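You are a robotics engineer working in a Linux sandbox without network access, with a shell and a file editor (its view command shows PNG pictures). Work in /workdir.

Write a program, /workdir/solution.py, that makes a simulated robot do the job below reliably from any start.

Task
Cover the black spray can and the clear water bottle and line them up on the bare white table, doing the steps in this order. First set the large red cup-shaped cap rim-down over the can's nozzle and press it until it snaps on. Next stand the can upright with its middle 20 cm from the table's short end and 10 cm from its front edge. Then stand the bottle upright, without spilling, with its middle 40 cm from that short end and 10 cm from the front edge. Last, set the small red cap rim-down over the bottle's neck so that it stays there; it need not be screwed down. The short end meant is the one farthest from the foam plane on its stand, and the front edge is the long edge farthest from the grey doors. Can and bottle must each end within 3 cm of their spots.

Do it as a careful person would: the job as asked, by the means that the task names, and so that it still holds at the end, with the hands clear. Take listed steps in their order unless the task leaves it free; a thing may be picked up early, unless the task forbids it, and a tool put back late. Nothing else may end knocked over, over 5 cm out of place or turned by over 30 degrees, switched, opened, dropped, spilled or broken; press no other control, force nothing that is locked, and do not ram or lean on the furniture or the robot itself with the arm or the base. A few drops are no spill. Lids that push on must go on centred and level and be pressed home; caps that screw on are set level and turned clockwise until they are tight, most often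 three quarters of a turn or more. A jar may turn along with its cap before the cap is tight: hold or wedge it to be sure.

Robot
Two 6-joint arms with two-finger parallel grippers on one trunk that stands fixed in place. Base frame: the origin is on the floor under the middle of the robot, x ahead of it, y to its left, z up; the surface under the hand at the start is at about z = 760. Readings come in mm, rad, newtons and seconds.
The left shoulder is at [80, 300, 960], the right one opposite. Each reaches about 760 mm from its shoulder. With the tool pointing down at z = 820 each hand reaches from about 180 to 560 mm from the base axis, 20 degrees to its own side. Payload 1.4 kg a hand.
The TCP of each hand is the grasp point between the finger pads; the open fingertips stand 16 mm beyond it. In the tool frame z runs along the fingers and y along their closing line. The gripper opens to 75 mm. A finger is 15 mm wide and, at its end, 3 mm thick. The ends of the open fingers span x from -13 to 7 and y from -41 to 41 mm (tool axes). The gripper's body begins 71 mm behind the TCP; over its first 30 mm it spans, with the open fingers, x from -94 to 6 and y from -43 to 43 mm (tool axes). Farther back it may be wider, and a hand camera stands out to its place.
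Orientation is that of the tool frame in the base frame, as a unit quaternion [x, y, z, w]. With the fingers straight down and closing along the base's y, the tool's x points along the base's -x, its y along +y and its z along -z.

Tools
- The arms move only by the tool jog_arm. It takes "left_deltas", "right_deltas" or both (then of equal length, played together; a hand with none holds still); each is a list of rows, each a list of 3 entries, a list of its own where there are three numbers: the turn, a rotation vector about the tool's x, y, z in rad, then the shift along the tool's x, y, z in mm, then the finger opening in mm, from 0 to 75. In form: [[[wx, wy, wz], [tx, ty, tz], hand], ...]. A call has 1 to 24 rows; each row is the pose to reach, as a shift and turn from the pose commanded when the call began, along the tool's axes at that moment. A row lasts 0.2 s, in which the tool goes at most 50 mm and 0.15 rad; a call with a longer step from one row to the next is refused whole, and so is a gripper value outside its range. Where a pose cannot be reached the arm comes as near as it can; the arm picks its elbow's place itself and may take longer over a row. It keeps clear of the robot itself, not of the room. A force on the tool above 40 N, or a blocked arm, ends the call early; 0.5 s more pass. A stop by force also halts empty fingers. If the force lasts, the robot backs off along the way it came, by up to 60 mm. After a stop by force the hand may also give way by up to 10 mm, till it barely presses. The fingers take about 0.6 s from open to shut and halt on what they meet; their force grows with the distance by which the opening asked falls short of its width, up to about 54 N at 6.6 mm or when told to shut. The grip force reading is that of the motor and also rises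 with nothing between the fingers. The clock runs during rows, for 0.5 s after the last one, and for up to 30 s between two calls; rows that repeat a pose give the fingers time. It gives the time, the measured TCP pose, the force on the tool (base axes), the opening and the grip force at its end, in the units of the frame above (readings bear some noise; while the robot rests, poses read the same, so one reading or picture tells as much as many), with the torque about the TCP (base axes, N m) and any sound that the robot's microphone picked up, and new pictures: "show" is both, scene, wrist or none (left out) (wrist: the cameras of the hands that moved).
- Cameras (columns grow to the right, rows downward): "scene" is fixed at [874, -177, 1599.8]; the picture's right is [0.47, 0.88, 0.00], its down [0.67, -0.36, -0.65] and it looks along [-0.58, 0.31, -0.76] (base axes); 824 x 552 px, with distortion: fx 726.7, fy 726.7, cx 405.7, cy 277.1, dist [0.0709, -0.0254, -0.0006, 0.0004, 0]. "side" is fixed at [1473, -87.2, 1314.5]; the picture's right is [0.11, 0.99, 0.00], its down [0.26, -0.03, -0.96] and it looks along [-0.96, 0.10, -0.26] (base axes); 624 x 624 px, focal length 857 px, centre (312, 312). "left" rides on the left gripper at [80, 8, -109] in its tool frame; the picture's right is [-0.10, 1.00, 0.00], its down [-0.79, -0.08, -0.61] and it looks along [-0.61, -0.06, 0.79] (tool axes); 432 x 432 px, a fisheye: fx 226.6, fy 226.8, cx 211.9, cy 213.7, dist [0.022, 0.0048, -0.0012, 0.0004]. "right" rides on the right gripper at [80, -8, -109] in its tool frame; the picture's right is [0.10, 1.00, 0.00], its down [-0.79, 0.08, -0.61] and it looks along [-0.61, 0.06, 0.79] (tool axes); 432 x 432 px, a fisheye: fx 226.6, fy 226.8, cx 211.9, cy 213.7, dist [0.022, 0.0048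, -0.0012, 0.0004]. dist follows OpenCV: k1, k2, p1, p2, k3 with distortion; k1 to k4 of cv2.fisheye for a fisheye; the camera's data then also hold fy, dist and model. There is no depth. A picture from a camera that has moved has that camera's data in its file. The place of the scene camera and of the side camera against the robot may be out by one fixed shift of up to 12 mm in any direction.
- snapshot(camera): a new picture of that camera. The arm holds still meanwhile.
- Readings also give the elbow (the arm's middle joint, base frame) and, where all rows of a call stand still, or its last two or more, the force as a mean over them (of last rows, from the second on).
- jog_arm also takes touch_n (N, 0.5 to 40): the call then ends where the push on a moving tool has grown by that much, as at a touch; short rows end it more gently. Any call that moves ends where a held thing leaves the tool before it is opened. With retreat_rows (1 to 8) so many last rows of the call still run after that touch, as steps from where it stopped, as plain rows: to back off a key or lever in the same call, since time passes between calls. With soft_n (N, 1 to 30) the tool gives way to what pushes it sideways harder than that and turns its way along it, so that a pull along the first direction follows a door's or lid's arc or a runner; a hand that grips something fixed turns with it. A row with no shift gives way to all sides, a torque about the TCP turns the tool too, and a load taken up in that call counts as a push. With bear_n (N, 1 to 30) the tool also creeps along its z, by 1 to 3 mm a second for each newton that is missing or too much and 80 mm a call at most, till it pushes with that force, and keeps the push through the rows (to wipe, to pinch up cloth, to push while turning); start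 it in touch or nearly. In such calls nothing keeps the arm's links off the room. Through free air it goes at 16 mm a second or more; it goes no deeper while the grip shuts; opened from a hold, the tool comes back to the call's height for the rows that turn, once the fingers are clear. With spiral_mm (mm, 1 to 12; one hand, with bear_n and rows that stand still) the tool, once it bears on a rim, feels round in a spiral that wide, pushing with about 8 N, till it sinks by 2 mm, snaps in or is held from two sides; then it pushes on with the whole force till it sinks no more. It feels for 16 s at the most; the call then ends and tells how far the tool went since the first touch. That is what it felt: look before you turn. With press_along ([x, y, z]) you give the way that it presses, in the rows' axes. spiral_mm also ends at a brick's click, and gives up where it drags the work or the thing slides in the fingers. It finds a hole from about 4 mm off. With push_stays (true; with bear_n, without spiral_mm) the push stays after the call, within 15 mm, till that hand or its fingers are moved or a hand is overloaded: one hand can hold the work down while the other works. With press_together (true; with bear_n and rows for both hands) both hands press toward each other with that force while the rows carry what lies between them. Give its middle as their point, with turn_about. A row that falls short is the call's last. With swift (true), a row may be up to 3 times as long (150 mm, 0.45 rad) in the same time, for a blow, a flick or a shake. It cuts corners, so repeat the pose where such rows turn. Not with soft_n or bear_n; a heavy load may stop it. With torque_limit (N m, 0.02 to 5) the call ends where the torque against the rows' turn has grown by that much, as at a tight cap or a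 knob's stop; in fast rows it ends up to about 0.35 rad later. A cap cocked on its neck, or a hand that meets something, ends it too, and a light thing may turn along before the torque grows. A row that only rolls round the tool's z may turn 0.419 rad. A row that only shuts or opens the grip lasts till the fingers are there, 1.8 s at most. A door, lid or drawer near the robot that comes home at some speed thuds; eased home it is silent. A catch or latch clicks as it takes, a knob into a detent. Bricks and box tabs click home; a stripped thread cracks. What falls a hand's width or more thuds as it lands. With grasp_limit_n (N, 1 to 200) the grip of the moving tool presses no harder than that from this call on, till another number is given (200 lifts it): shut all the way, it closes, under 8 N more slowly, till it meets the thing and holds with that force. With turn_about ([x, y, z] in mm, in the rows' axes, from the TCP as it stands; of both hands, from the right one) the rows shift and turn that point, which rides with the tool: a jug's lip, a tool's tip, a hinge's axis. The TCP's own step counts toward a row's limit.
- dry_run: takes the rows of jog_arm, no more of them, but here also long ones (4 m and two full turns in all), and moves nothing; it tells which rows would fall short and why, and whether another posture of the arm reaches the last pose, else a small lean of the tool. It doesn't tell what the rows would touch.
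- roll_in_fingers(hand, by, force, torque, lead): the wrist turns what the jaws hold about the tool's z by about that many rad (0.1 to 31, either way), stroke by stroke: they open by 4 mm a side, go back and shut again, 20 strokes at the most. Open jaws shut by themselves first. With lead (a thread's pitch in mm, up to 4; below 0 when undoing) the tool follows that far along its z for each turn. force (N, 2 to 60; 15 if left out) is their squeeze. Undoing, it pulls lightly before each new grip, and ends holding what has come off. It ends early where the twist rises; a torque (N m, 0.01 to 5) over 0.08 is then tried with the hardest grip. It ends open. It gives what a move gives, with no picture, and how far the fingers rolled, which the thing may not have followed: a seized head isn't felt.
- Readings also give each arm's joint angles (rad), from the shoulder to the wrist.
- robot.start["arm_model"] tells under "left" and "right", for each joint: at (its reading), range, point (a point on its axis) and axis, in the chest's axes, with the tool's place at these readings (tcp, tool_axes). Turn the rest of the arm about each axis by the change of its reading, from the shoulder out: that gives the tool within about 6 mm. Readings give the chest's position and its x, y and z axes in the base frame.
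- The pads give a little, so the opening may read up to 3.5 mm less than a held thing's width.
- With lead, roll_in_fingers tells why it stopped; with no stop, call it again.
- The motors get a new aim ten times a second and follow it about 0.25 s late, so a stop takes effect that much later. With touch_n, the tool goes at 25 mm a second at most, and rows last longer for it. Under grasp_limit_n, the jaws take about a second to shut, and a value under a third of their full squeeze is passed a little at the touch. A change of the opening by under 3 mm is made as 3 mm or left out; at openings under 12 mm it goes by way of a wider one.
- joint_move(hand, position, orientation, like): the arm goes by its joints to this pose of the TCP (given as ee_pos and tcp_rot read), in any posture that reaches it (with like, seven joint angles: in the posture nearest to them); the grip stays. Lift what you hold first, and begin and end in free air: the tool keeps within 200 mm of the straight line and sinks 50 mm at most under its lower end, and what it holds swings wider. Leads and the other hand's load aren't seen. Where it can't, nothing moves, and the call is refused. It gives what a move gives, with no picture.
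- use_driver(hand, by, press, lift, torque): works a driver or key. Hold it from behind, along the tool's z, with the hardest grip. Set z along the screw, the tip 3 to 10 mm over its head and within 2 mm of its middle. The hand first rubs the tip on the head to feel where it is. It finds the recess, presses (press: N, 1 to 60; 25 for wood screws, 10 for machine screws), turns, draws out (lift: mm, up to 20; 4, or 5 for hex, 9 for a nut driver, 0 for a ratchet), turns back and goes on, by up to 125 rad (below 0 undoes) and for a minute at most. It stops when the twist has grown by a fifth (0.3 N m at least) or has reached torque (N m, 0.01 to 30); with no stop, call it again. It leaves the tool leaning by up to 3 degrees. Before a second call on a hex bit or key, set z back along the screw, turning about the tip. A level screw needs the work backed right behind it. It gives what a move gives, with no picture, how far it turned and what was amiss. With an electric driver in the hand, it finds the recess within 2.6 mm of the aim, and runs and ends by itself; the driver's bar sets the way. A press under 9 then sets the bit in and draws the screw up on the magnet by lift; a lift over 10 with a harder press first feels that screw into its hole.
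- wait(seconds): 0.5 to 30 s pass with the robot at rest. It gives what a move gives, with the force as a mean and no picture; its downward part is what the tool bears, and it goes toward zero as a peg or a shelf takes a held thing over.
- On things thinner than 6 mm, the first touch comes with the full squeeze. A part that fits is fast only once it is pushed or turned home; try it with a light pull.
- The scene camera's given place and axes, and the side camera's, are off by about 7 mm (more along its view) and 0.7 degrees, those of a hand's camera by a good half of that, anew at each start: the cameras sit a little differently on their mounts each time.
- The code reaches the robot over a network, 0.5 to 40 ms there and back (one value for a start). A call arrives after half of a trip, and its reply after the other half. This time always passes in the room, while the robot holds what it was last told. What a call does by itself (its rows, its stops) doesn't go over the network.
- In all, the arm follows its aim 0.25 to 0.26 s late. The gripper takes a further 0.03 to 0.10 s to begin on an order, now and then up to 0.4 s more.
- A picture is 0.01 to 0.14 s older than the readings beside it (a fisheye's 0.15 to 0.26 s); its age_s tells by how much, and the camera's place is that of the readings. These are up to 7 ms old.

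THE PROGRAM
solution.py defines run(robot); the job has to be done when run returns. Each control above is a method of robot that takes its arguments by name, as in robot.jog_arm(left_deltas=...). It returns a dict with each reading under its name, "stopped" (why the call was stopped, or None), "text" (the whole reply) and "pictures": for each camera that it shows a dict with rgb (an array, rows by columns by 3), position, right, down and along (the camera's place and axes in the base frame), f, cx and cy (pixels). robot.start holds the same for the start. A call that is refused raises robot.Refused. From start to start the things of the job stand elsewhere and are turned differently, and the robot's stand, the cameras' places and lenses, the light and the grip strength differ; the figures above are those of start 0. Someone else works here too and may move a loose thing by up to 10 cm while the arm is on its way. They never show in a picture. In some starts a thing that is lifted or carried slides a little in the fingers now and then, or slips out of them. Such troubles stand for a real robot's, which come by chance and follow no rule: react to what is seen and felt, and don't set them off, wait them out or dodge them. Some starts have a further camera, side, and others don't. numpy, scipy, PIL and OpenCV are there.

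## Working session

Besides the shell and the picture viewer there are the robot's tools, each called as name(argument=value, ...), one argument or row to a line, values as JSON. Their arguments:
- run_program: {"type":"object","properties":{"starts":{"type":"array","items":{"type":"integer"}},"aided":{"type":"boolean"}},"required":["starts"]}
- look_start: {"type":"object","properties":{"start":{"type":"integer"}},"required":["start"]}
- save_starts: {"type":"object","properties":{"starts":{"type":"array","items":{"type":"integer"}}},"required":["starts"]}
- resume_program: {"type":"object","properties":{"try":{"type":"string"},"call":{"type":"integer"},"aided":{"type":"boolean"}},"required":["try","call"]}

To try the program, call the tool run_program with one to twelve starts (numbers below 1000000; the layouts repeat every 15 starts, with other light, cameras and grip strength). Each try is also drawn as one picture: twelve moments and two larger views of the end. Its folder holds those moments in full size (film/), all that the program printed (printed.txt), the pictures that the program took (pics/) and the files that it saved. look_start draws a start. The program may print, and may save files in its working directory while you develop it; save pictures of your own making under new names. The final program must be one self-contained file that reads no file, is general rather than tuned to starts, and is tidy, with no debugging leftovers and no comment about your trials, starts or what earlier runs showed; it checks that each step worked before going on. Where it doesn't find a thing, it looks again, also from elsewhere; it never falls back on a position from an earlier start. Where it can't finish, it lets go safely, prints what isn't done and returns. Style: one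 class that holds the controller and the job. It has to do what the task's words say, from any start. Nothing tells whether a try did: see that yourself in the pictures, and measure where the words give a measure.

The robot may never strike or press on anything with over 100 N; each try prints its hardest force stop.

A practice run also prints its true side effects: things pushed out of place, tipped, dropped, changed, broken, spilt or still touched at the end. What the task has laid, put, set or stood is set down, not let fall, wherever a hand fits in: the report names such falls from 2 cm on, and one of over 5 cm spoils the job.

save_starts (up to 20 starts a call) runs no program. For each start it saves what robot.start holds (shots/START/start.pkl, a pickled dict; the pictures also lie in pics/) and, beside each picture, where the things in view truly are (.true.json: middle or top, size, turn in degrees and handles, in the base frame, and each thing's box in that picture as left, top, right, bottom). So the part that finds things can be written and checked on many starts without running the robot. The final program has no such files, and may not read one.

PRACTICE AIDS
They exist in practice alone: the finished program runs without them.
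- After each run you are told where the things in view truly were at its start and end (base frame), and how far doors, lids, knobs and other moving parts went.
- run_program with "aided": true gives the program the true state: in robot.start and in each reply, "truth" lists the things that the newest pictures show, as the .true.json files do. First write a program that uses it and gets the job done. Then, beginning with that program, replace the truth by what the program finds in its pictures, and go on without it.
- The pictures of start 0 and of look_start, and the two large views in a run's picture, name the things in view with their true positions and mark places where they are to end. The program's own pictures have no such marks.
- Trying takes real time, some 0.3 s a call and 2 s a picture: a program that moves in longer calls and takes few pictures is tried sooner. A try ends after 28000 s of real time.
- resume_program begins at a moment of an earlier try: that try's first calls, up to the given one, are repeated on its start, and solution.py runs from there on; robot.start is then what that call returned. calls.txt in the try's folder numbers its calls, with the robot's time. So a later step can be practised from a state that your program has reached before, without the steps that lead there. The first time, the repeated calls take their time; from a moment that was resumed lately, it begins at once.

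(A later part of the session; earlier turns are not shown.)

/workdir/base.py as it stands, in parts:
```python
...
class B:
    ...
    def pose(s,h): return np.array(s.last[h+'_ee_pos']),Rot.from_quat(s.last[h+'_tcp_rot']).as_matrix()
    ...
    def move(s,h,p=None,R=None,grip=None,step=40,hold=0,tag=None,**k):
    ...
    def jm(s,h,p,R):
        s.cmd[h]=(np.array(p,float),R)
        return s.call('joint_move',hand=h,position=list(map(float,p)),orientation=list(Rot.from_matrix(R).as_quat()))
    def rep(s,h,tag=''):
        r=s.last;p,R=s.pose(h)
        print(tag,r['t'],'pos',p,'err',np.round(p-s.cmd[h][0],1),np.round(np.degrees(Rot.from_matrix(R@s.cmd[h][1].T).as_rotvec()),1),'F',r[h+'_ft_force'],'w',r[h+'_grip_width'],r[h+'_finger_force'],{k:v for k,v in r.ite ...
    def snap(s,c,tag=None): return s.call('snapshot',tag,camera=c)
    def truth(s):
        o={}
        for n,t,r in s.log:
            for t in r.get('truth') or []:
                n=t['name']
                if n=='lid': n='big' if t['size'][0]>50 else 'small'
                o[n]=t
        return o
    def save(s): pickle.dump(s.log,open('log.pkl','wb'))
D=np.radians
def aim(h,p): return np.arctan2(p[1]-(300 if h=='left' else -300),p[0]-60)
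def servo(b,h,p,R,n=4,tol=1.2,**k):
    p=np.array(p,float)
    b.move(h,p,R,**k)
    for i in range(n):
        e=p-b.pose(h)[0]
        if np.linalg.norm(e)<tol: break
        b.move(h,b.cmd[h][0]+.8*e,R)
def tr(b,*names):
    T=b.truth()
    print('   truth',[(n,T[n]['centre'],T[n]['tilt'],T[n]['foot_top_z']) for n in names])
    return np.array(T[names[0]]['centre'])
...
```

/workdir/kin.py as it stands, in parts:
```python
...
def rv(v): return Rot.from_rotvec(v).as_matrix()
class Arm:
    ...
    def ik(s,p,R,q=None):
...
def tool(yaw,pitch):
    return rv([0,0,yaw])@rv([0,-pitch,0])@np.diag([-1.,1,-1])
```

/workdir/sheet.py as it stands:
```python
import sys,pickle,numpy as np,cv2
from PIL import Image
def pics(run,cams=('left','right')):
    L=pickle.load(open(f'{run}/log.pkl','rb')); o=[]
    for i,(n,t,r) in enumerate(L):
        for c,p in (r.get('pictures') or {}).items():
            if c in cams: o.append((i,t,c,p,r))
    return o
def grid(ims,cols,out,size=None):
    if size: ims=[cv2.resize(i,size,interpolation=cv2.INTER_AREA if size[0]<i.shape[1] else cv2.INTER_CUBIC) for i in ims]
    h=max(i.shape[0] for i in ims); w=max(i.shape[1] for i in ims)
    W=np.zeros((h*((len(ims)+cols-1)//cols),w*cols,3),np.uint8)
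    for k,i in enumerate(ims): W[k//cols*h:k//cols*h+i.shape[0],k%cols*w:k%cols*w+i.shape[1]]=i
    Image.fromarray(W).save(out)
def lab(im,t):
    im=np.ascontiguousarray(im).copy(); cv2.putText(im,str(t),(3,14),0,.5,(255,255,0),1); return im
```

```bash
cd /workdir; cat runs/008*/printed.txt | cut -c1-200 | head -22
```

```text
at 10.6 pos [709.7 -65.6 987.4] err [0.  0.6 2.6] [ 0.5 -0.2 -0.3] F [1.5, 0.5, -0.1] w 74.9 0.1 {}
   truth [('water bottle', [710.0, -66.0, 881.0], 0, [760.0, 1003.0])]
closed 12.3 pos [709.9 -65.7 987.6] err [0.2 0.5 2.8] [ 0.4 -0.3 -0.3] F [2.7, 0.5, 1.9] w 28.6 52.0 {}
   truth [('water bottle', [709.0, -64.0, 882.0], 1, [760.0, 1004.0])]
f1 13.4 pos [707.9 -66.3 989.6] err [ -4.8  -1.3 -23. ] [-0.3  3.5 -0.2] F [-2.4, 0.4, -3.2] w 28.3 50.5 {}
   truth [('water bottle', [707.0, -64.0, 882.0], 2, [760.0, 1005.0])]
f2 14.6 pos [707.9 -66.1 990.2] err [ -7.2  -1.9 -35.1] [-0.9  5.5 -0.1] F [1.3, -0.1, -3.1] w 28.3 50.0 {}
   truth [('water bottle', [707.0, -64.0, 882.0], 2, [760.0, 1005.0])]
f3 15.7 pos [707.7 -65.9 990.3] err [ -9.5  -2.5 -47.8] [-1.4  7.2  0. ] F [3.8, 1.1, -2.3] w 28.3 51.1 {}
   truth [('water bottle', [707.0, -64.0, 882.0], 2, [760.0, 1005.0])]
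f4 16.8 pos [708.4 -64.4 990.5] err [-10.6  -1.6 -60.6] [-1.9  8.7 -0. ] F [-5.4, -3.0, -5.4] w 28.3 50.3 {}
   truth [('water bottle', [708.0, -63.0, 882.0], 2, [760.0, 1005.0])]
f5 17.9 pos [708.6 -65.1 991.4] err [-11.9  -2.9 -72.8] [-2.7 10.8  0.1] F [-7.1, -2.4, -7.6] w 28.3 49.8 {}
   truth [('water bottle', [707.0, -64.0, 882.0], 2, [759.0, 1005.0])]
f6 19.0 pos [708.6 -64.9 992. ] err [-13.   -3.1 -85.3] [-3.3 12.6  0. ] F [-1.8, -1.0, -7.0] w 28.1 49.3 {}
   truth [('water bottle', [707.0, -66.0, 883.0], 3, [759.0, 1006.0])]
f7 20.1 pos [709.5 -65.4 994.6] err [-13.   -3.9 -95.9] [-4.2 14.1  0.2] F [-1.9, 0.0, -8.0] w 28.1 48.8 {}
   truth [('water bottle', [709.0, -67.0, 885.0], 4, [761.0, 1009.0])]
STOPPED jog_arm stopped in row 3 (right hand): the arm was blocked; the commanded pose is now the measured one
f8 21.7 pos [706.4 -65.4 990. ] err [0. 0. 0.] [0. 0. 0.] F [-4.1, -1.1, -1.5] w 27.6 46.8 {}
   truth [('water bottle', [708.0, -68.0, 883.0], 4, [759.0, 1007.0])]
s0.25 24.4 pos [ 627.6  -61.  1011.2] err [-11.2  -5.9 -87.2] [-4.5 12.2 -0.1] F [5.9, 2.7, -5.6] w 27.8 48.4 {}
```

```bash
cd /workdir; python - <<'E'
from sheet import *
P={p[1]:p[3]['rgb'] for p in pics('runs/008_start4')}
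S=pics('runs/008_start4',('side',))[-1][3]['rgb']
grid([lab(P[t][::-1,::-1],t) for t in ['at','closed','f7','s0.25','s1.0','down','back']]+[cv2.resize(S[130:562,100:532],(432,432))],4,'v/a.png')
E
```

```text
(no output)
```

View /workdir/v/a.png

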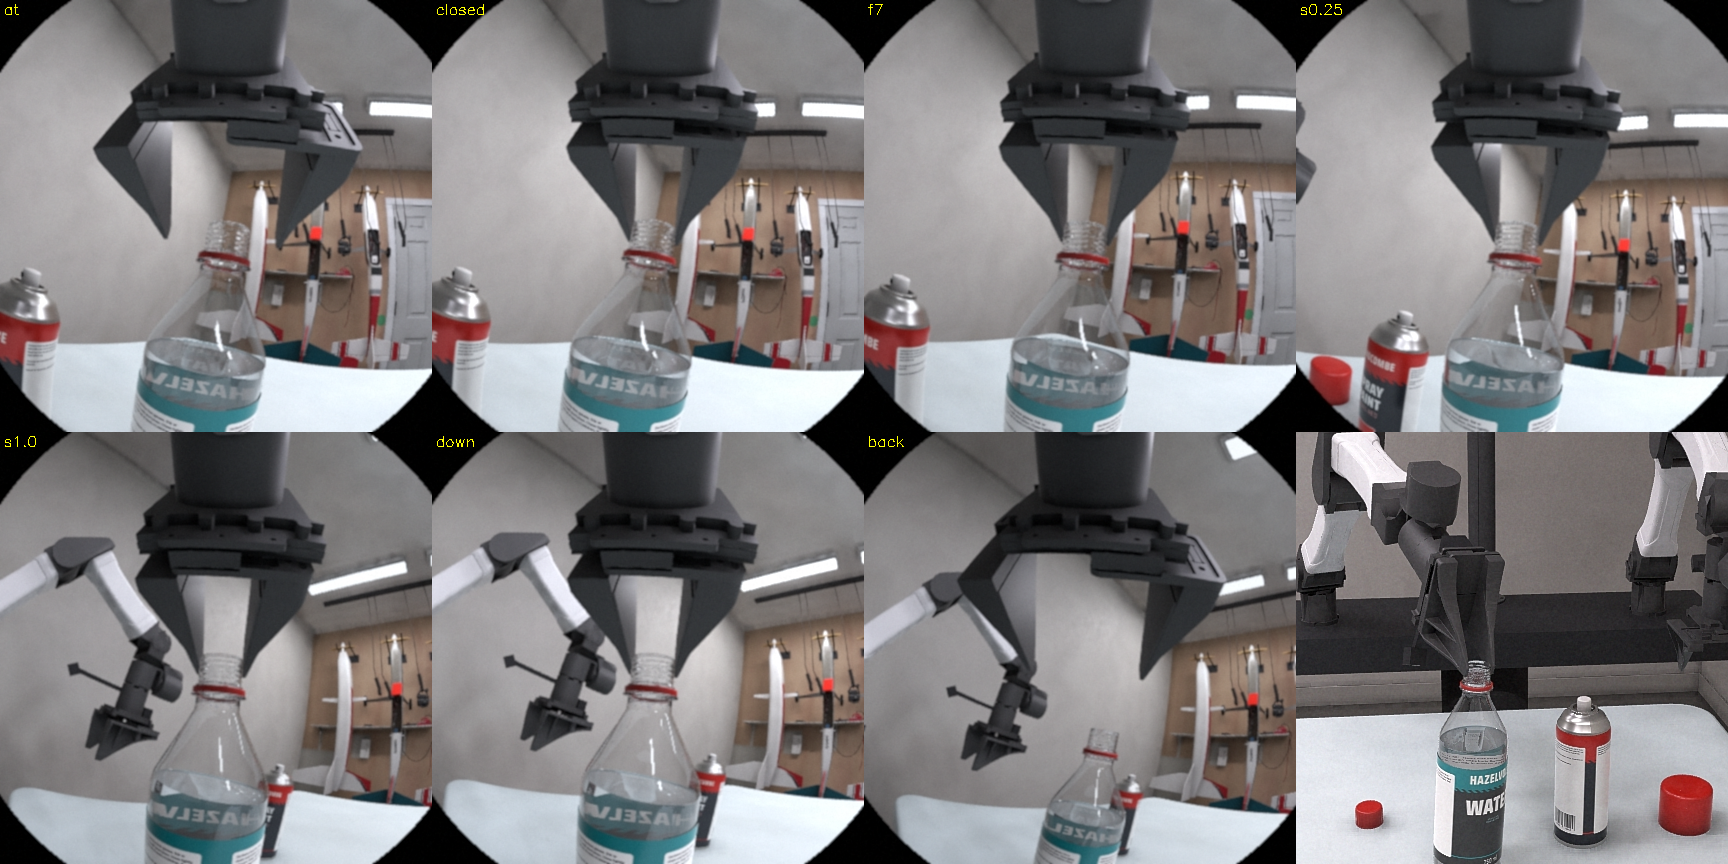

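```bash
cd /workdir; cat > exp.py <<'E'
def run(robot):
    b=B(robot); T=b.truth(); h='right'
    can=np.array(T['spray can']['centre']); bot=np.array(T['water bottle']['centre']); big=np.array(T['big']['centre']); sm=np.array(T['small']['centre'])
    b.move(h,[390,-300,980]); b.jm(h,[300,-280,1000],tool(0,D(30)))
    pit=D(30); R=tool(aim(h,sm)+.3,pit); g=np.r_[sm[:2],779]
    b.move(h,g-100*R[:,2],R,grip=55)
    servo(b,h,g-50*R[:,2],R)
    servo(b,h,g,R,step=15); b.snap(h,'at'); b.rep(h,'at'); tr(b,'small')
    b.move(h,grip=0,grasp_limit_n=15,hold=3,show='wrist',tag='closed'); b.rep(h,'closed')
    b.move(h,np.r_[sm[:2]-[40,20],1040],hold=2); b.rep(h,'lift')
    R=tool(aim(h,bot),pit); p=np.r_[bot[:2],1040]
    servo(b,h,p,R); b.snap(h,'over'); b.rep(h,'over'); c=tr(b,'small','water bottle')
    for off in (0,2,4,7):
        bot=np.array(b.truth()['water bottle']['centre'])
        p=b.pose(h)[0]+np.r_[bot[:2]-c[:2],1022-c[2]]+[0,off,0]
        b.move(h,p+[0,0,15],R)
        for k in range(3):
            p[2]=b.cmd[h][0][2]-4 if k else p[2]
            b.move(h,p,R,step=10,hold=2,show='wrist',tag=f'o{off}'); c=np.array(b.truth()['small']['centre']); p[:2]+=.7*(bot[:2]+[0,off]-c[:2])
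        for k in range(6):
            b.rep(h,f'o{off}'); c=tr(b,'small','water bottle')
            b.move(h,b.cmd[h][0]-[0,0,5],hold=2,show='wrist',tag=f'o{off}_{k}')
        b.rep(h,f'o{off}'); c=tr(b,'small','water bottle')
        if off==7: break
        b.move(h,b.cmd[h][0]+[0,0,50],hold=2,show='wrist',step=15); c=tr(b,'small','water bottle')
    b.move(h,b.cmd[h][0]+[0,0,10],hold=2)
    b.move(h,grip=55,hold=3,show='wrist',tag='open');tr(b,'small','water bottle')
    b.save()
E
cat kin.py base.py exp.py > solution.py
```

```text
(no output)
```

run_program(
  starts=[7],
  aided=true,
)

```text
start 7: the program ran to its end; ended at 69 s after 61 calls; force stops 0; side effects: none; picture: runs/009_start7/film.png
truly, at the start (base frame, mm): spray can middle [630.0, 148.0, 849.0], turned -40.0 degrees; work table top [825.0, -613.0, 760.0], turned -90.0 degrees; water bottle middle [439.0, -111.0, 881.0], turned -79.0 degrees; lid middle [420.0, -202.0, 771.0], turned -90.0 degrees; lid middle [460.0, 188.0, 786.0], turned -90.0 degrees; glue spreader middle [560.0, -212.0, 762.0], turned -94.0 degrees; tablet leg middle [636.0, -589.0, 806.0], turned to -0.1 degrees (shut -45.0, open 0.0); tablet middle [636.0, -628.0, 826.0], turned 0.0 degrees
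truly, at the end (base frame, mm): spray can middle [630.0, 148.0, 849.0], turned -40.0 degrees; work table top [825.0, -613.0, 760.0], turned -90.0 degrees; water bottle middle [422.0, -119.0, 881.0], turned -71.0 degrees; lid middle [513.0, -22.0, 771.0], turned -111.0 degrees; lid middle [460.0, 188.0, 786.0], turned -90.0 degrees; glue spreader middle [560.0, -212.0, 762.0], turned -94.0 degrees
truly, parts that move: tablet leg turns from -45 (shut) to 0 (open) degrees: -0.1 at the start, -0.1 to -0.1 on the way, -0.1 at the end
 {}
   truth [('small', [430.0, -112.0, 1015.0], 1, [1003.0, 1026.0]), ('water bottle', [425.0, -117.0, 882.0], 2, [760.0, 1005.0])]
o4 52.8 pos [ 430.3 -110.5 1021.6] err [ 9.   2.6 25. ] [ 1.9 -4.   0.1] F [1.8, 0.8, 9.1] w 34.0 13.3 {}
   truth [('small', [431.0, -111.0, 1015.0], 1, [1004.0, 1027.0]), ('water bottle', [426.0, -117.0, 882.0], 2, [759.0, 1005.0])]
o4 53.9 pos [ 434.7 -108.3 1021.4] err [13.4  4.8 29.8] [ 2.5 -5.2  0.1] F [1.4, 0.9, 8.9] w 34.0 14.5 {}
   truth [('small', [435.0, -109.0, 1015.0], 2, [1004.0, 1027.0]), ('water bottle', [428.0, -116.0, 883.0], 3, [759.0, 1006.0])]
   truth [('small', [422.0, -115.0, 1037.0], 7, [1023.0, 1050.0]), ('water bottle', [422.0, -119.0, 881.0], 0, [760.0, 1003.0])]
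o7 60.0 pos [ 423.5 -110.4 1022.6] err [ 2.5 -0.5  2. ] [0.  0.1 0.2] F [4.5, 1.0, 3.7] w 34.0 13.7 {}
   truth [('small', [423.0, -112.0, 1015.0], 7, [1001.0, 1029.0]), ('water bottle', [422.0, -119.0, 881.0], 0, [760.0, 1003.0])]
o7 61.1 pos [ 423.8 -110.1 1022.2] err [ 2.8 -0.2  6.6] [ 0.3 -0.6  0.2] F [3.8, 1.5, 4.6] w 34.0 13.5 {}
   truth [('small', [424.0, -111.0, 1015.0], 7, [1001.0, 1029.0]), ('water bottle', [422.0, -119.0, 881.0], 0, [760.0, 1003.0])]
o7 62.2 pos [ 425.8 -109.1 1021.9] err [ 4.8  0.8 11.3] [ 0.8 -1.5  0.2] F [1.8, 0.6, 4.6] w 34.0 13.6 {}
   truth [('small', [426.0, -110.0, 1015.0], 6, [1002.0, 1028.0]), ('water bottle', [423.0, -118.0, 882.0], 0, [760.0, 1004.0])]
o7 63.4 pos [ 429.6 -107.7 1021.4] err [ 8.6  2.2 15.8] [ 1.3 -2.8  0.1] F [1.7, 0.8, 4.9] w 34.0 13.4 {}
   truth [('small', [430.0, -109.0, 1015.0], 4, [1002.0, 1027.0]), ('water bottle', [424.0, -118.0, 882.0], 1, [760.0, 1004.0])]
o7 64.5 pos [ 430.4 -107.2 1020.8] err [ 9.4  2.7 20.2] [ 1.6 -3.5  0.1] F [1.9, 0.4, 7.2] w 34.0 13.9 {}
   truth [('small', [431.0, -108.0, 1014.0], 3, [1002.0, 1027.0]), ('water bottle', [424.0, -118.0, 882.0], 1, [760.0, 1004.0])]
o7 65.7 pos [ 434.1 -105.7 1021. ] err [13.1  4.2 25.4] [ 2.3 -4.6  0. ] F [2.2, 1.8, 8.4] w 34.0 13.4 {}
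   truth [('small', [435.0, -107.0, 1015.0], 2, [1003.0, 1026.0]), ('water bottle', [425.0, -117.0, 882.0], 2, [760.0, 1005.0])]
o7 66.8 pos [ 436.1 -104.6 1020.9] err [15.1  5.3 30.3] [ 2.8 -5.7 -0. ] F [1.8, -0.2, 8.1] w 34.0 13.8 {}
   truth [('small', [437.0, -105.0, 1015.0], 1, [1003.0, 1026.0]), ('water bottle', [427.0, -117.0, 882.0], 2, [759.0, 1006.0])]
   truth [('small', [513.0, -22.0, 771.0], 0, [760.0, 782.0]), ('water bottle', [422.0, -119.0, 881.0], 0, [760.0, 1003.0])]
```

```bash
cd /workdir; cat runs/009*/printed.txt | sed "s/   truth//; s/'water bottle'//; s/err.*F/F/" | paste - - | cut -c1-220 | head -32
```

```text
at 9.8 pos [ 420.4 -201.7  778.5] F [1.6, -2.1, 2.0] w 54.8 0.2 {}	 [('small', [420.0, -202.0, 771.0], 0, [760.0, 782.0])]
closed 12.6 pos [ 419.7 -203.2  777.7] F [-1.4, -1.1, 0.5] w 34.0 14.3 {}	lift 14.9 pos [ 380.1 -222.4 1033.9] F [0.2, 0.5, -2.3] w 34.0 14.1 {}
over 17.0 pos [ 439.3 -111.4 1039.9] F [-5.7, -2.2, -4.0] w 34.0 13.6 {}	 [('small', [440.0, -111.0, 1032.0], 1, [1021.0, 1044.0]), (, [445.0, -108.0, 881.0], 0, [760.0, 1003.0])]
o0 21.3 pos [ 444.2 -107.8 1021.4] F [3.5, 0.4, 2.1] w 34.0 14.0 {}	 [('small', [445.0, -108.0, 1014.0], 1, [1002.0, 1025.0]), (, [445.0, -108.0, 881.0], 0, [760.0, 1003.0])]
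o0 22.4 pos [ 444.2 -107.8 1014.8] F [4.1, 1.7, 1.3] w 34.0 14.1 {}	 [('small', [445.0, -108.0, 1007.0], 2, [995.0, 1018.0]), (, [445.0, -108.0, 881.0], 0, [760.0, 1003.0])]
o0 23.6 pos [ 444.4 -107.1 1009.1] F [4.1, 1.2, 0.0] w 34.0 13.8 {}	 [('small', [445.0, -108.0, 1001.0], 2, [990.0, 1013.0]), (, [445.0, -108.0, 881.0], 0, [760.0, 1003.0])]
o0 24.7 pos [ 444.5 -107.1 1006.4] F [4.1, 1.7, 3.2] w 34.0 14.5 {}	 [('small', [445.0, -108.0, 999.0], 0, [987.0, 1010.0]), (, [445.0, -108.0, 882.0], 0, [760.0, 1003.0])]
o0 25.8 pos [ 445.  -107.8 1006.2] F [3.9, 1.3, 6.3] w 34.0 14.1 {}	 [('small', [446.0, -108.0, 999.0], 0, [987.0, 1010.0]), (, [445.0, -108.0, 882.0], 0, [760.0, 1003.0])]
o0 27.0 pos [ 445.1 -107.9 1005.9] F [1.0, 1.1, 6.1] w 34.0 13.7 {}	 [('small', [446.0, -108.0, 999.0], 0, [987.0, 1010.0]), (, [445.0, -108.0, 882.0], 0, [760.0, 1003.0])]
o0 28.1 pos [ 445.7 -107.6 1005.6] F [3.6, 0.6, 7.4] w 34.0 13.9 {}	 [('small', [447.0, -108.0, 999.0], 0, [988.0, 1010.0]), (, [446.0, -108.0, 882.0], 0, [760.0, 1003.0])]
 [('small', [443.0, -110.0, 1024.0], 1, [1013.0, 1035.0]), (, [422.0, -119.0, 882.0], 0, [760.0, 1003.0])]	o2 34.2 pos [ 422.  -115.9 1022.3] F [3.8, 1.8, 3.2] w 34.0 13.3 {}
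 [('small', [423.0, -117.0, 1015.0], 2, [1003.0, 1027.0]), (, [422.0, -119.0, 881.0], 0, [760.0, 1003.0])]	o2 35.4 pos [ 422.  -116.  1022.3] F [3.5, 0.7, 5.2] w 34.0 13.7 {}
 [('small', [423.0, -117.0, 1015.0], 3, [1002.0, 1027.0]), (, [422.0, -119.0, 881.0], 0, [760.0, 1003.0])]	o2 36.5 pos [ 423.4 -115.4 1022.7] F [3.2, 1.4, 5.0] w 34.0 13.4 {}
 [('small', [424.0, -116.0, 1015.0], 4, [1003.0, 1028.0]), (, [422.0, -118.0, 882.0], 0, [760.0, 1003.0])]	o2 37.6 pos [ 423.6 -115.2 1022.7] F [1.6, 0.4, 7.0] w 34.0 13.7 {}
 [('small', [425.0, -116.0, 1016.0], 5, [1003.0, 1029.0]), (, [423.0, -118.0, 882.0], 1, [760.0, 1004.0])]	o2 38.8 pos [ 427.1 -113.3 1022.9] F [1.7, 1.0, 8.4] w 34.0 13.9 {}
 [('small', [428.0, -114.0, 1016.0], 5, [1003.0, 1029.0]), (, [424.0, -117.0, 882.0], 1, [760.0, 1005.0])]	o2 39.9 pos [ 430.9 -111.  1023.1] F [2.4, -0.3, 8.9] w 34.0 13.3 {}
 [('small', [432.0, -112.0, 1016.0], 5, [1004.0, 1029.0]), (, [426.0, -117.0, 882.0], 2, [759.0, 1006.0])]	o2 41.1 pos [ 434.  -109.6 1022.2] F [0.7, -0.1, 9.6] w 34.0 13.5 {}
 [('small', [435.0, -110.0, 1016.0], 3, [1004.0, 1028.0]), (, [427.0, -116.0, 883.0], 3, [759.0, 1006.0])]	 [('small', [422.0, -117.0, 1037.0], 4, [1025.0, 1049.0]), (, [422.0, -119.0, 881.0], 0, [760.0, 1003.0])]
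o4 47.1 pos [ 422.3 -114.3 1022.7] F [3.7, 0.1, 3.3] w 34.0 13.3 {}	 [('small', [422.0, -115.0, 1015.0], 5, [1002.0, 1028.0]), (, [422.0, -119.0, 881.0], 0, [760.0, 1003.0])]
o4 48.2 pos [ 423.1 -114.  1021.9] F [2.9, 1.1, 4.8] w 34.0 13.5 {}	 [('small', [423.0, -115.0, 1015.0], 4, [1002.0, 1027.0]), (, [422.0, -119.0, 882.0], 0, [760.0, 1003.0])]
o4 49.4 pos [ 424.8 -113.2 1021.6] F [2.9, 0.1, 4.8] w 34.0 13.2 {}	 [('small', [425.0, -114.0, 1014.0], 3, [1002.0, 1026.0]), (, [423.0, -118.0, 882.0], 0, [760.0, 1003.0])]
o4 50.5 pos [ 427.7 -111.6 1021.6] F [3.2, 0.2, 7.6] w 34.0 13.7 {}	 [('small', [428.0, -113.0, 1015.0], 2, [1003.0, 1026.0]), (, [424.0, -118.0, 882.0], 1, [760.0, 1004.0])]
o4 51.6 pos [ 428.9 -111.1 1021.4] F [2.4, 0.2, 6.9] w 34.0 13.5 {}	 [('small', [430.0, -112.0, 1015.0], 1, [1003.0, 1026.0]), (, [425.0, -117.0, 882.0], 2, [760.0, 1005.0])]
o4 52.8 pos [ 430.3 -110.5 1021.6] F [1.8, 0.8, 9.1] w 34.0 13.3 {}	 [('small', [431.0, -111.0, 1015.0], 1, [1004.0, 1027.0]), (, [426.0, -117.0, 882.0], 2, [759.0, 1005.0])]
o4 53.9 pos [ 434.7 -108.3 1021.4] F [1.4, 0.9, 8.9] w 34.0 14.5 {}	 [('small', [435.0, -109.0, 1015.0], 2, [1004.0, 1027.0]), (, [428.0, -116.0, 883.0], 3, [759.0, 1006.0])]
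 [('small', [422.0, -115.0, 1037.0], 7, [1023.0, 1050.0]), (, [422.0, -119.0, 881.0], 0, [760.0, 1003.0])]	o7 60.0 pos [ 423.5 -110.4 1022.6] F [4.5, 1.0, 3.7] w 34.0 13.7 {}
 [('small', [423.0, -112.0, 1015.0], 7, [1001.0, 1029.0]), (, [422.0, -119.0, 881.0], 0, [760.0, 1003.0])]	o7 61.1 pos [ 423.8 -110.1 1022.2] F [3.8, 1.5, 4.6] w 34.0 13.5 {}
 [('small', [424.0, -111.0, 1015.0], 7, [1001.0, 1029.0]), (, [422.0, -119.0, 881.0], 0, [760.0, 1003.0])]	o7 62.2 pos [ 425.8 -109.1 1021.9] F [1.8, 0.6, 4.6] w 34.0 13.6 {}
 [('small', [426.0, -110.0, 1015.0], 6, [1002.0, 1028.0]), (, [423.0, -118.0, 882.0], 0, [760.0, 1004.0])]	o7 63.4 pos [ 429.6 -107.7 1021.4] F [1.7, 0.8, 4.9] w 34.0 13.4 {}
 [('small', [430.0, -109.0, 1015.0], 4, [1002.0, 1027.0]), (, [424.0, -118.0, 882.0], 1, [760.0, 1004.0])]	o7 64.5 pos [ 430.4 -107.2 1020.8] F [1.9, 0.4, 7.2] w 34.0 13.9 {}
 [('small', [431.0, -108.0, 1014.0], 3, [1002.0, 1027.0]), (, [424.0, -118.0, 882.0], 1, [760.0, 1004.0])]	o7 65.7 pos [ 434.1 -105.7 1021. ] F [2.2, 1.8, 8.4] w 34.0 13.4 {}
 [('small', [435.0, -107.0, 1015.0], 2, [1003.0, 1026.0]), (, [425.0, -117.0, 882.0], 2, [760.0, 1005.0])]	o7 66.8 pos [ 436.1 -104.6 1020.9] F [1.8, -0.2, 8.1] w 34.0 13.8 {}
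```

```bash
cd /workdir; cat > exp.py <<'E'
def run(robot):
    b=B(robot); T=b.truth()
    rng=np.random.default_rng(int(abs(robot.start['pictures']['scene']['position'][0])*10))
    obs=[(np.array(T[n]['centre'][:2]),r,z) for n,r,z in(('spray can',33,939),('water bottle',38,1003),('big',33,811),('small',18,782))]
    def clear(p,R):
        pts=[p+R@np.array(v) for v in([0,40,15],[0,-40,15],[80,0,-109],[-90,0,-80],[-44,60,-80],[-44,-60,-80],[0,0,-80],[20,0,-130],[-44,0,-160])]
        return all(x[2]>790 and all(x[2]>z+40 or np.hypot(*(x[:2]-c))>r+55 for c,r,z in obs) for x in pts) and p[2]>790
    for h in('left','right'):
        b.move(h,b.cmd[h][0]+[0,0,60],tool(0,D(5)));
        b.move(h,[330,b.cmd[h][0][1],1070],tool(0,D(25)))
    for h in('left','right'):
        s=1 if h=='left' else -1; n=0; a=b.arm[h]
        while n<22:
            az=-s*D(rng.uniform(-5,45)); r=rng.uniform(220,520)
            p=np.array([60+r*np.cos(az),s*300+r*np.sin(az),rng.uniform(820,1120)])
            R=tool(az+D(rng.uniform(-30,30)),D(rng.uniform(5,62)))@rv([0,0,D(rng.uniform(-15,15))])
            p0,R0=b.cmd[h]; w=Rot.from_matrix(R0.T@R).as_rotvec()
            eye=p+R@[80,0,-109]; look=R@[-.3,0,.95]
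            vis=sum(look@(v:=np.r_[c,800]-eye)/np.linalg.norm(v)>.8 and (R.T@v)[0]/(R.T@v)[2]>-.6 for c,_,_ in obs)
            if vis<3 or p[1]*s<-60: continue
            if all(clear(p0+(p-p0)*u,R0@rv(w*u)) for u in np.linspace(0,1,12)) and all(a.ik(p0+(p-p0)*u+[0,0,15],R0@rv(w*u))[1]<1 for u in(.3,.6,1)):
                b.move(h,p,R,hold=3,show='wrist',tag=f'{h}{n}'); n+=1
                if n%8==0: b.snap('scene'); b.snap('side')
        b.move(h,np.r_[b.cmd[h][0][:2],max(b.cmd[h][0][2],1040)]); b.move(h,[300,s*330,1070],tool(0,D(25)),hold=2)
    b.snap('scene'); b.snap('side')
    b.save()
E
cat kin.py base.py exp.py > solution.py
```

```text
(no output)
```

run_program(
  starts=[0,3,4,8,16,20,24,27],
  aided=true,
)

```text
start 0: the program ran to its end; ended at 106 s after 62 calls; force stops 0; side effects: none; picture: runs/010_start0/film.png
truly, at the start (base frame, mm): spray can middle [506.0, 103.0, 849.0], turned 165.0 degrees; work table top [825.0, -513.0, 760.0], turned -90.0 degrees; water bottle middle [610.0, 18.0, 881.0], turned 0.0 degrees; lid middle [420.0, -61.0, 771.0], turned -90.0 degrees; lid middle [460.0, 329.0, 786.0], turned -90.0 degrees; glue spreader middle [560.0, -71.0, 762.0], turned -94.0 degrees; tablet leg middle [636.0, -489.0, 806.0], turned to -0.1 degrees (shut -45.0, open 0.0); tablet middle [636.0, -528.0, 826.0], turned 0.0 degrees
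truly, at the end (base frame, mm): spray can middle [506.0, 103.0, 849.0], turned 165.0 degrees; work table top [825.0, -513.0, 760.0], turned -90.0 degrees; water bottle middle [610.0, 18.0, 881.0], turned 0.0 degrees; lid middle [420.0, -61.0, 771.0], turned -90.0 degrees; lid middle [460.0, 329.0, 786.0], turned -90.0 degrees
truly, parts that move: tablet leg turns from -45 (shut) to 0 (open) degrees: -0.1 at the start, -0.1 to -0.1 on the way, -0.1 at the end; tablet wake button slides from 0 (shut) to 2 (open) mm: -0 at the start, -0 to -0 on the way, -0 at the end

start 3: the program ran to its end; ended at 112 s after 62 calls; force stops 0; side effects: none; picture: runs/010_start3/film.png
truly, at the start (base frame, mm): spray can middle [556.0, 62.0, 849.0], turned 106.0 degrees; work table top [725.0, -613.0, 760.0], turned -90.0 degrees; water bottle middle [615.0, -159.0, 881.0], turned 52.0 degrees; lid middle [397.0, -240.0, 771.0], turned -90.0 degrees; lid middle [437.0, 150.0, 786.0], turned -90.0 degrees; glue spreader middle [537.0, -250.0, 762.0], turned -94.0 degrees; tablet leg middle [536.0, -589.0, 806.0], turned to -0.1 degrees (shut -45.0, open 0.0); tablet middle [536.0, -628.0, 826.0], turned 0.0 degrees
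truly, at the end (base frame, mm): spray can middle [556.0, 62.0, 849.0], turned 106.0 degrees; work table top [725.0, -613.0, 760.0], turned -90.0 degrees; water bottle middle [615.0, -159.0, 881.0], turned 52.0 degrees; lid middle [397.0, -240.0, 771.0], turned -90.0 degrees; lid middle [437.0, 150.0, 786.0], turned -90.0 degrees; glue spreader middle [537.0, -250.0, 762.0], turned -94.0 degrees; tablet leg middle [536.0, -589.0, 806.0], turned to -0.1 degrees (shut -45.0, open 0.0)
truly, parts that move: tablet leg turns from -45 (shut) to 0 (open) degrees: -0.1 at the start, -0.1 to -0.1 on the way, -0.1 at the end

start 4: the program ran to its end; ended at 105 s after 62 calls; force stops 0; side effects: none; picture: runs/010_start4/film.png
truly, at the start (base frame, mm): spray can middle [650.0, 66.0, 849.0], turned -85.0 degrees; work table top [825.0, -563.0, 760.0], turned -90.0 degrees; water bottle middle [710.0, -66.0, 881.0], turned 129.0 degrees; lid middle [596.0, -190.0, 771.0], turned -90.0 degrees; lid middle [636.0, 200.0, 786.0], turned -90.0 degrees; tablet wake button middle [539.0, -584.0, 830.0], slid to -0.0 (shut 0.0, open 2.0); tablet leg middle [636.0, -539.0, 806.0], turned to -0.1 degrees (shut -45.0, open 0.0); tablet middle [636.0, -578.0, 826.0], turned 0.0 degrees; glue spreader middle [736.0, -200.0, 762.0], turned -94.0 degrees
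truly, at the end (base frame, mm): spray can middle [650.0, 66.0, 849.0], turned -85.0 degrees; work table top [825.0, -563.0, 760.0], turned -90.0 degrees; water bottle middle [710.0, -66.0, 881.0], turned 129.0 degrees; lid middle [596.0, -190.0, 771.0], turned -90.0 degrees
truly, parts that move: tablet wake button slides from 0 (shut) to 2 (open) mm: -0 at the start, -0 to -0 on the way, -0 at the end; tablet leg turns from -45 (shut) to 0 (open) degrees: -0.1 at the start, -0.1 to -0.1 on the way, -0.1 at the end

start 8: the program ran to its end; ended at 111 s after 62 calls; force stops 0; side effects: none; picture: runs/010_start8/film.png
truly, at the start (base frame, mm): spray can middle [661.0, 142.0, 849.0], turned 138.0 degrees; work table top [875.0, -613.0, 760.0], turned -90.0 degrees; water bottle middle [683.0, -59.0, 881.0], turned -13.0 degrees; lid middle [470.0, -183.0, 771.0], turned -90.0 degrees; lid middle [510.0, 207.0, 786.0], turned -90.0 degrees; glue spreader middle [610.0, -193.0, 762.0], turned -94.0 degrees; tablet leg middle [686.0, -589.0, 806.0], turned to -0.1 degrees (shut -45.0, open 0.0); tablet middle [686.0, -628.0, 826.0], turned 0.0 degrees
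truly, at the end (base frame, mm): spray can middle [661.0, 142.0, 849.0], turned 138.0 degrees; work table top [875.0, -613.0, 760.0], turned -90.0 degrees; water bottle middle [683.0, -59.0, 881.0], turned -13.0 degrees; lid middle [470.0, -183.0, 771.0], turned -90.0 degrees; lid middle [510.0, 207.0, 786.0], turned -90.0 degrees
truly, parts that move: tablet leg turns from -45 (shut) to 0 (open) degrees: -0.1 at the start, -0.1 to -0.1 on the way, -0.1 at the end

start 16: the program ran to its end; ended at 107 s after 62 calls; force stops 0; side effects: none; picture: runs/010_start16/film.png
truly, at the start (base frame, mm): spray can middle [518.0, -170.0, 849.0], turned 10.0 degrees; water bottle middle [658.0, -241.0, 881.0], turned -101.0 degrees; lid middle [470.0, -368.0, 771.0], turned -90.0 degrees; glue spreader middle [610.0, -378.0, 762.0], turned -94.0 degrees; lid middle [510.0, 22.0, 786.0], turned -90.0 degrees; tablet leg middle [686.0, -539.0, 806.0], turned to -0.1 degrees (shut -45.0, open 0.0); tablet middle [686.0, -578.0, 826.0], turned 0.0 degrees
truly, at the end (base frame, mm): spray can middle [518.0, -170.0, 849.0], turned 10.0 degrees; water bottle middle [658.0, -241.0, 881.0], turned -101.0 degrees; lid middle [470.0, -368.0, 771.0], turned -90.0 degrees; glue spreader middle [610.0, -378.0, 762.0], turned -94.0 degrees
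truly, parts that move: tablet leg turns from -45 (shut) to 0 (open) degrees: -0.1 at the start, -0.1 to -0.1 on the way, -0.1 at the end; tablet wake button slides from 0 (shut) to 2 (open) mm: -0 at the start, -0 to -0 on the way, -0 at the end

start 20: the program ran to its end; ended at 111 s after 62 calls; force stops 0; side effects: none; picture: runs/010_start20/film.png
truly, at the start (base frame, mm): spray can middle [670.0, 121.0, 849.0], turned -137.0 degrees; work table top [825.0, -513.0, 760.0], turned -90.0 degrees; water bottle middle [693.0, 5.0, 881.0], turned 93.0 degrees; lid middle [549.0, -140.0, 771.0], turned -90.0 degrees; lid middle [589.0, 250.0, 786.0], turned -90.0 degrees; tablet leg middle [636.0, -489.0, 806.0], turned to -0.1 degrees (shut -45.0, open 0.0); tablet middle [636.0, -528.0, 826.0], turned 0.0 degrees; glue spreader middle [689.0, -150.0, 762.0], turned -94.0 degrees; field charger mode switch middle [669.0, -641.0, 793.0], slid to 11.0 (shut 0.0, open 11.0)
truly, at the end (base frame, mm): spray can middle [670.0, 121.0, 849.0], turned -137.0 degrees; work table top [825.0, -513.0, 760.0], turned -90.0 degrees; water bottle middle [693.0, 5.0, 881.0], turned 93.0 degrees; lid middle [549.0, -140.0, 771.0], turned -90.0 degrees; lid middle [589.0, 250.0, 786.0], turned -90.0 degrees
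truly, parts that move: tablet leg turns from -45 (shut) to 0 (open) degrees: -0.1 at the start, -0.1 to -0.1 on the way, -0.1 at the end; field charger mode switch slides from 0 (shut) to 11 (open) mm: 11 at the start, 11 to 11 on the way, 11 at the end; tablet wake button slides from 0 (shut) to 2 (open) mm: -0 at the start, -0 to -0 on the way, -0 at the end; field charger start key slides from 0 (shut) to 2 (open) mm: -0 at the start, -0 to -0 on the way, -0 at the end

start 24: the program ran to its end; ended at 111 s after 62 calls; force stops 0; side effects: none; picture: runs/010_start24/film.png
truly, at the start (base frame, mm): spray can middle [440.0, -88.0, 849.0], turned 2.0 degrees; work table top [825.0, -613.0, 760.0], turned -90.0 degrees; water bottle middle [572.0, -221.0, 881.0], turned -44.0 degrees; lid middle [420.0, -312.0, 771.0], turned -90.0 degrees; glue spreader middle [560.0, -322.0, 762.0], turned -94.0 degrees; lid middle [460.0, 78.0, 786.0], turned -90.0 degrees; tablet leg middle [636.0, -589.0, 806.0], turned to -0.1 degrees (shut -45.0, open 0.0); tablet middle [636.0, -628.0, 826.0], turned 0.0 degrees
truly, at the end (base frame, mm): spray can middle [440.0, -88.0, 849.0], turned 2.0 degrees; work table top [825.0, -613.0, 760.0], turned -90.0 degrees; water bottle middle [572.0, -221.0, 881.0], turned -44.0 degrees; lid middle [420.0, -312.0, 771.0], turned -90.0 degrees; glue spreader middle [560.0, -322.0, 762.0], turned -94.0 degrees; lid middle [460.0, 78.0, 786.0], turned -90.0 degrees
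truly, parts that move: tablet leg turns from -45 (shut) to 0 (open) degrees: -0.1 at the start, -0.1 to -0.1 on the way, -0.1 at the end

start 27: the program ran to its end; ended at 105 s after 62 calls; force stops 0; side effects: none; picture: runs/010_start27/film.png
truly, at the start (base frame, mm): spray can middle [365.0, 189.0, 849.0], turned 115.0 degrees; work table top [825.0, -563.0, 760.0], turned -90.0 degrees; water bottle middle [552.0, -12.0, 881.0], turned -68.0 degrees; lid middle [420.0, -137.0, 771.0], turned -90.0 degrees; lid middle [460.0, 253.0, 786.0], turned -90.0 degrees; glue spreader middle [560.0, -147.0, 762.0], turned -94.0 degrees; tablet leg middle [636.0, -539.0, 806.0], turned to -0.1 degrees (shut -45.0, open 0.0); tablet middle [636.0, -578.0, 826.0], turned 0.0 degrees
truly, at the end (base frame, mm): spray can middle [365.0, 189.0, 849.0], turned 115.0 degrees; work table top [825.0, -563.0, 760.0], turned -90.0 degrees; water bottle middle [552.0, -12.0, 881.0], turned -68.0 degrees; lid middle [420.0, -137.0, 771.0], turned -90.0 degrees; lid middle [460.0, 253.0, 786.0], turned -90.0 degrees; glue spreader middle [560.0, -147.0, 762.0], turned -94.0 degrees
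truly, parts that move: tablet leg turns from -45 (shut) to 0 (open) degrees: -0.1 at the start, -0.1 to -0.1 on the way, -0.1 at the end
```

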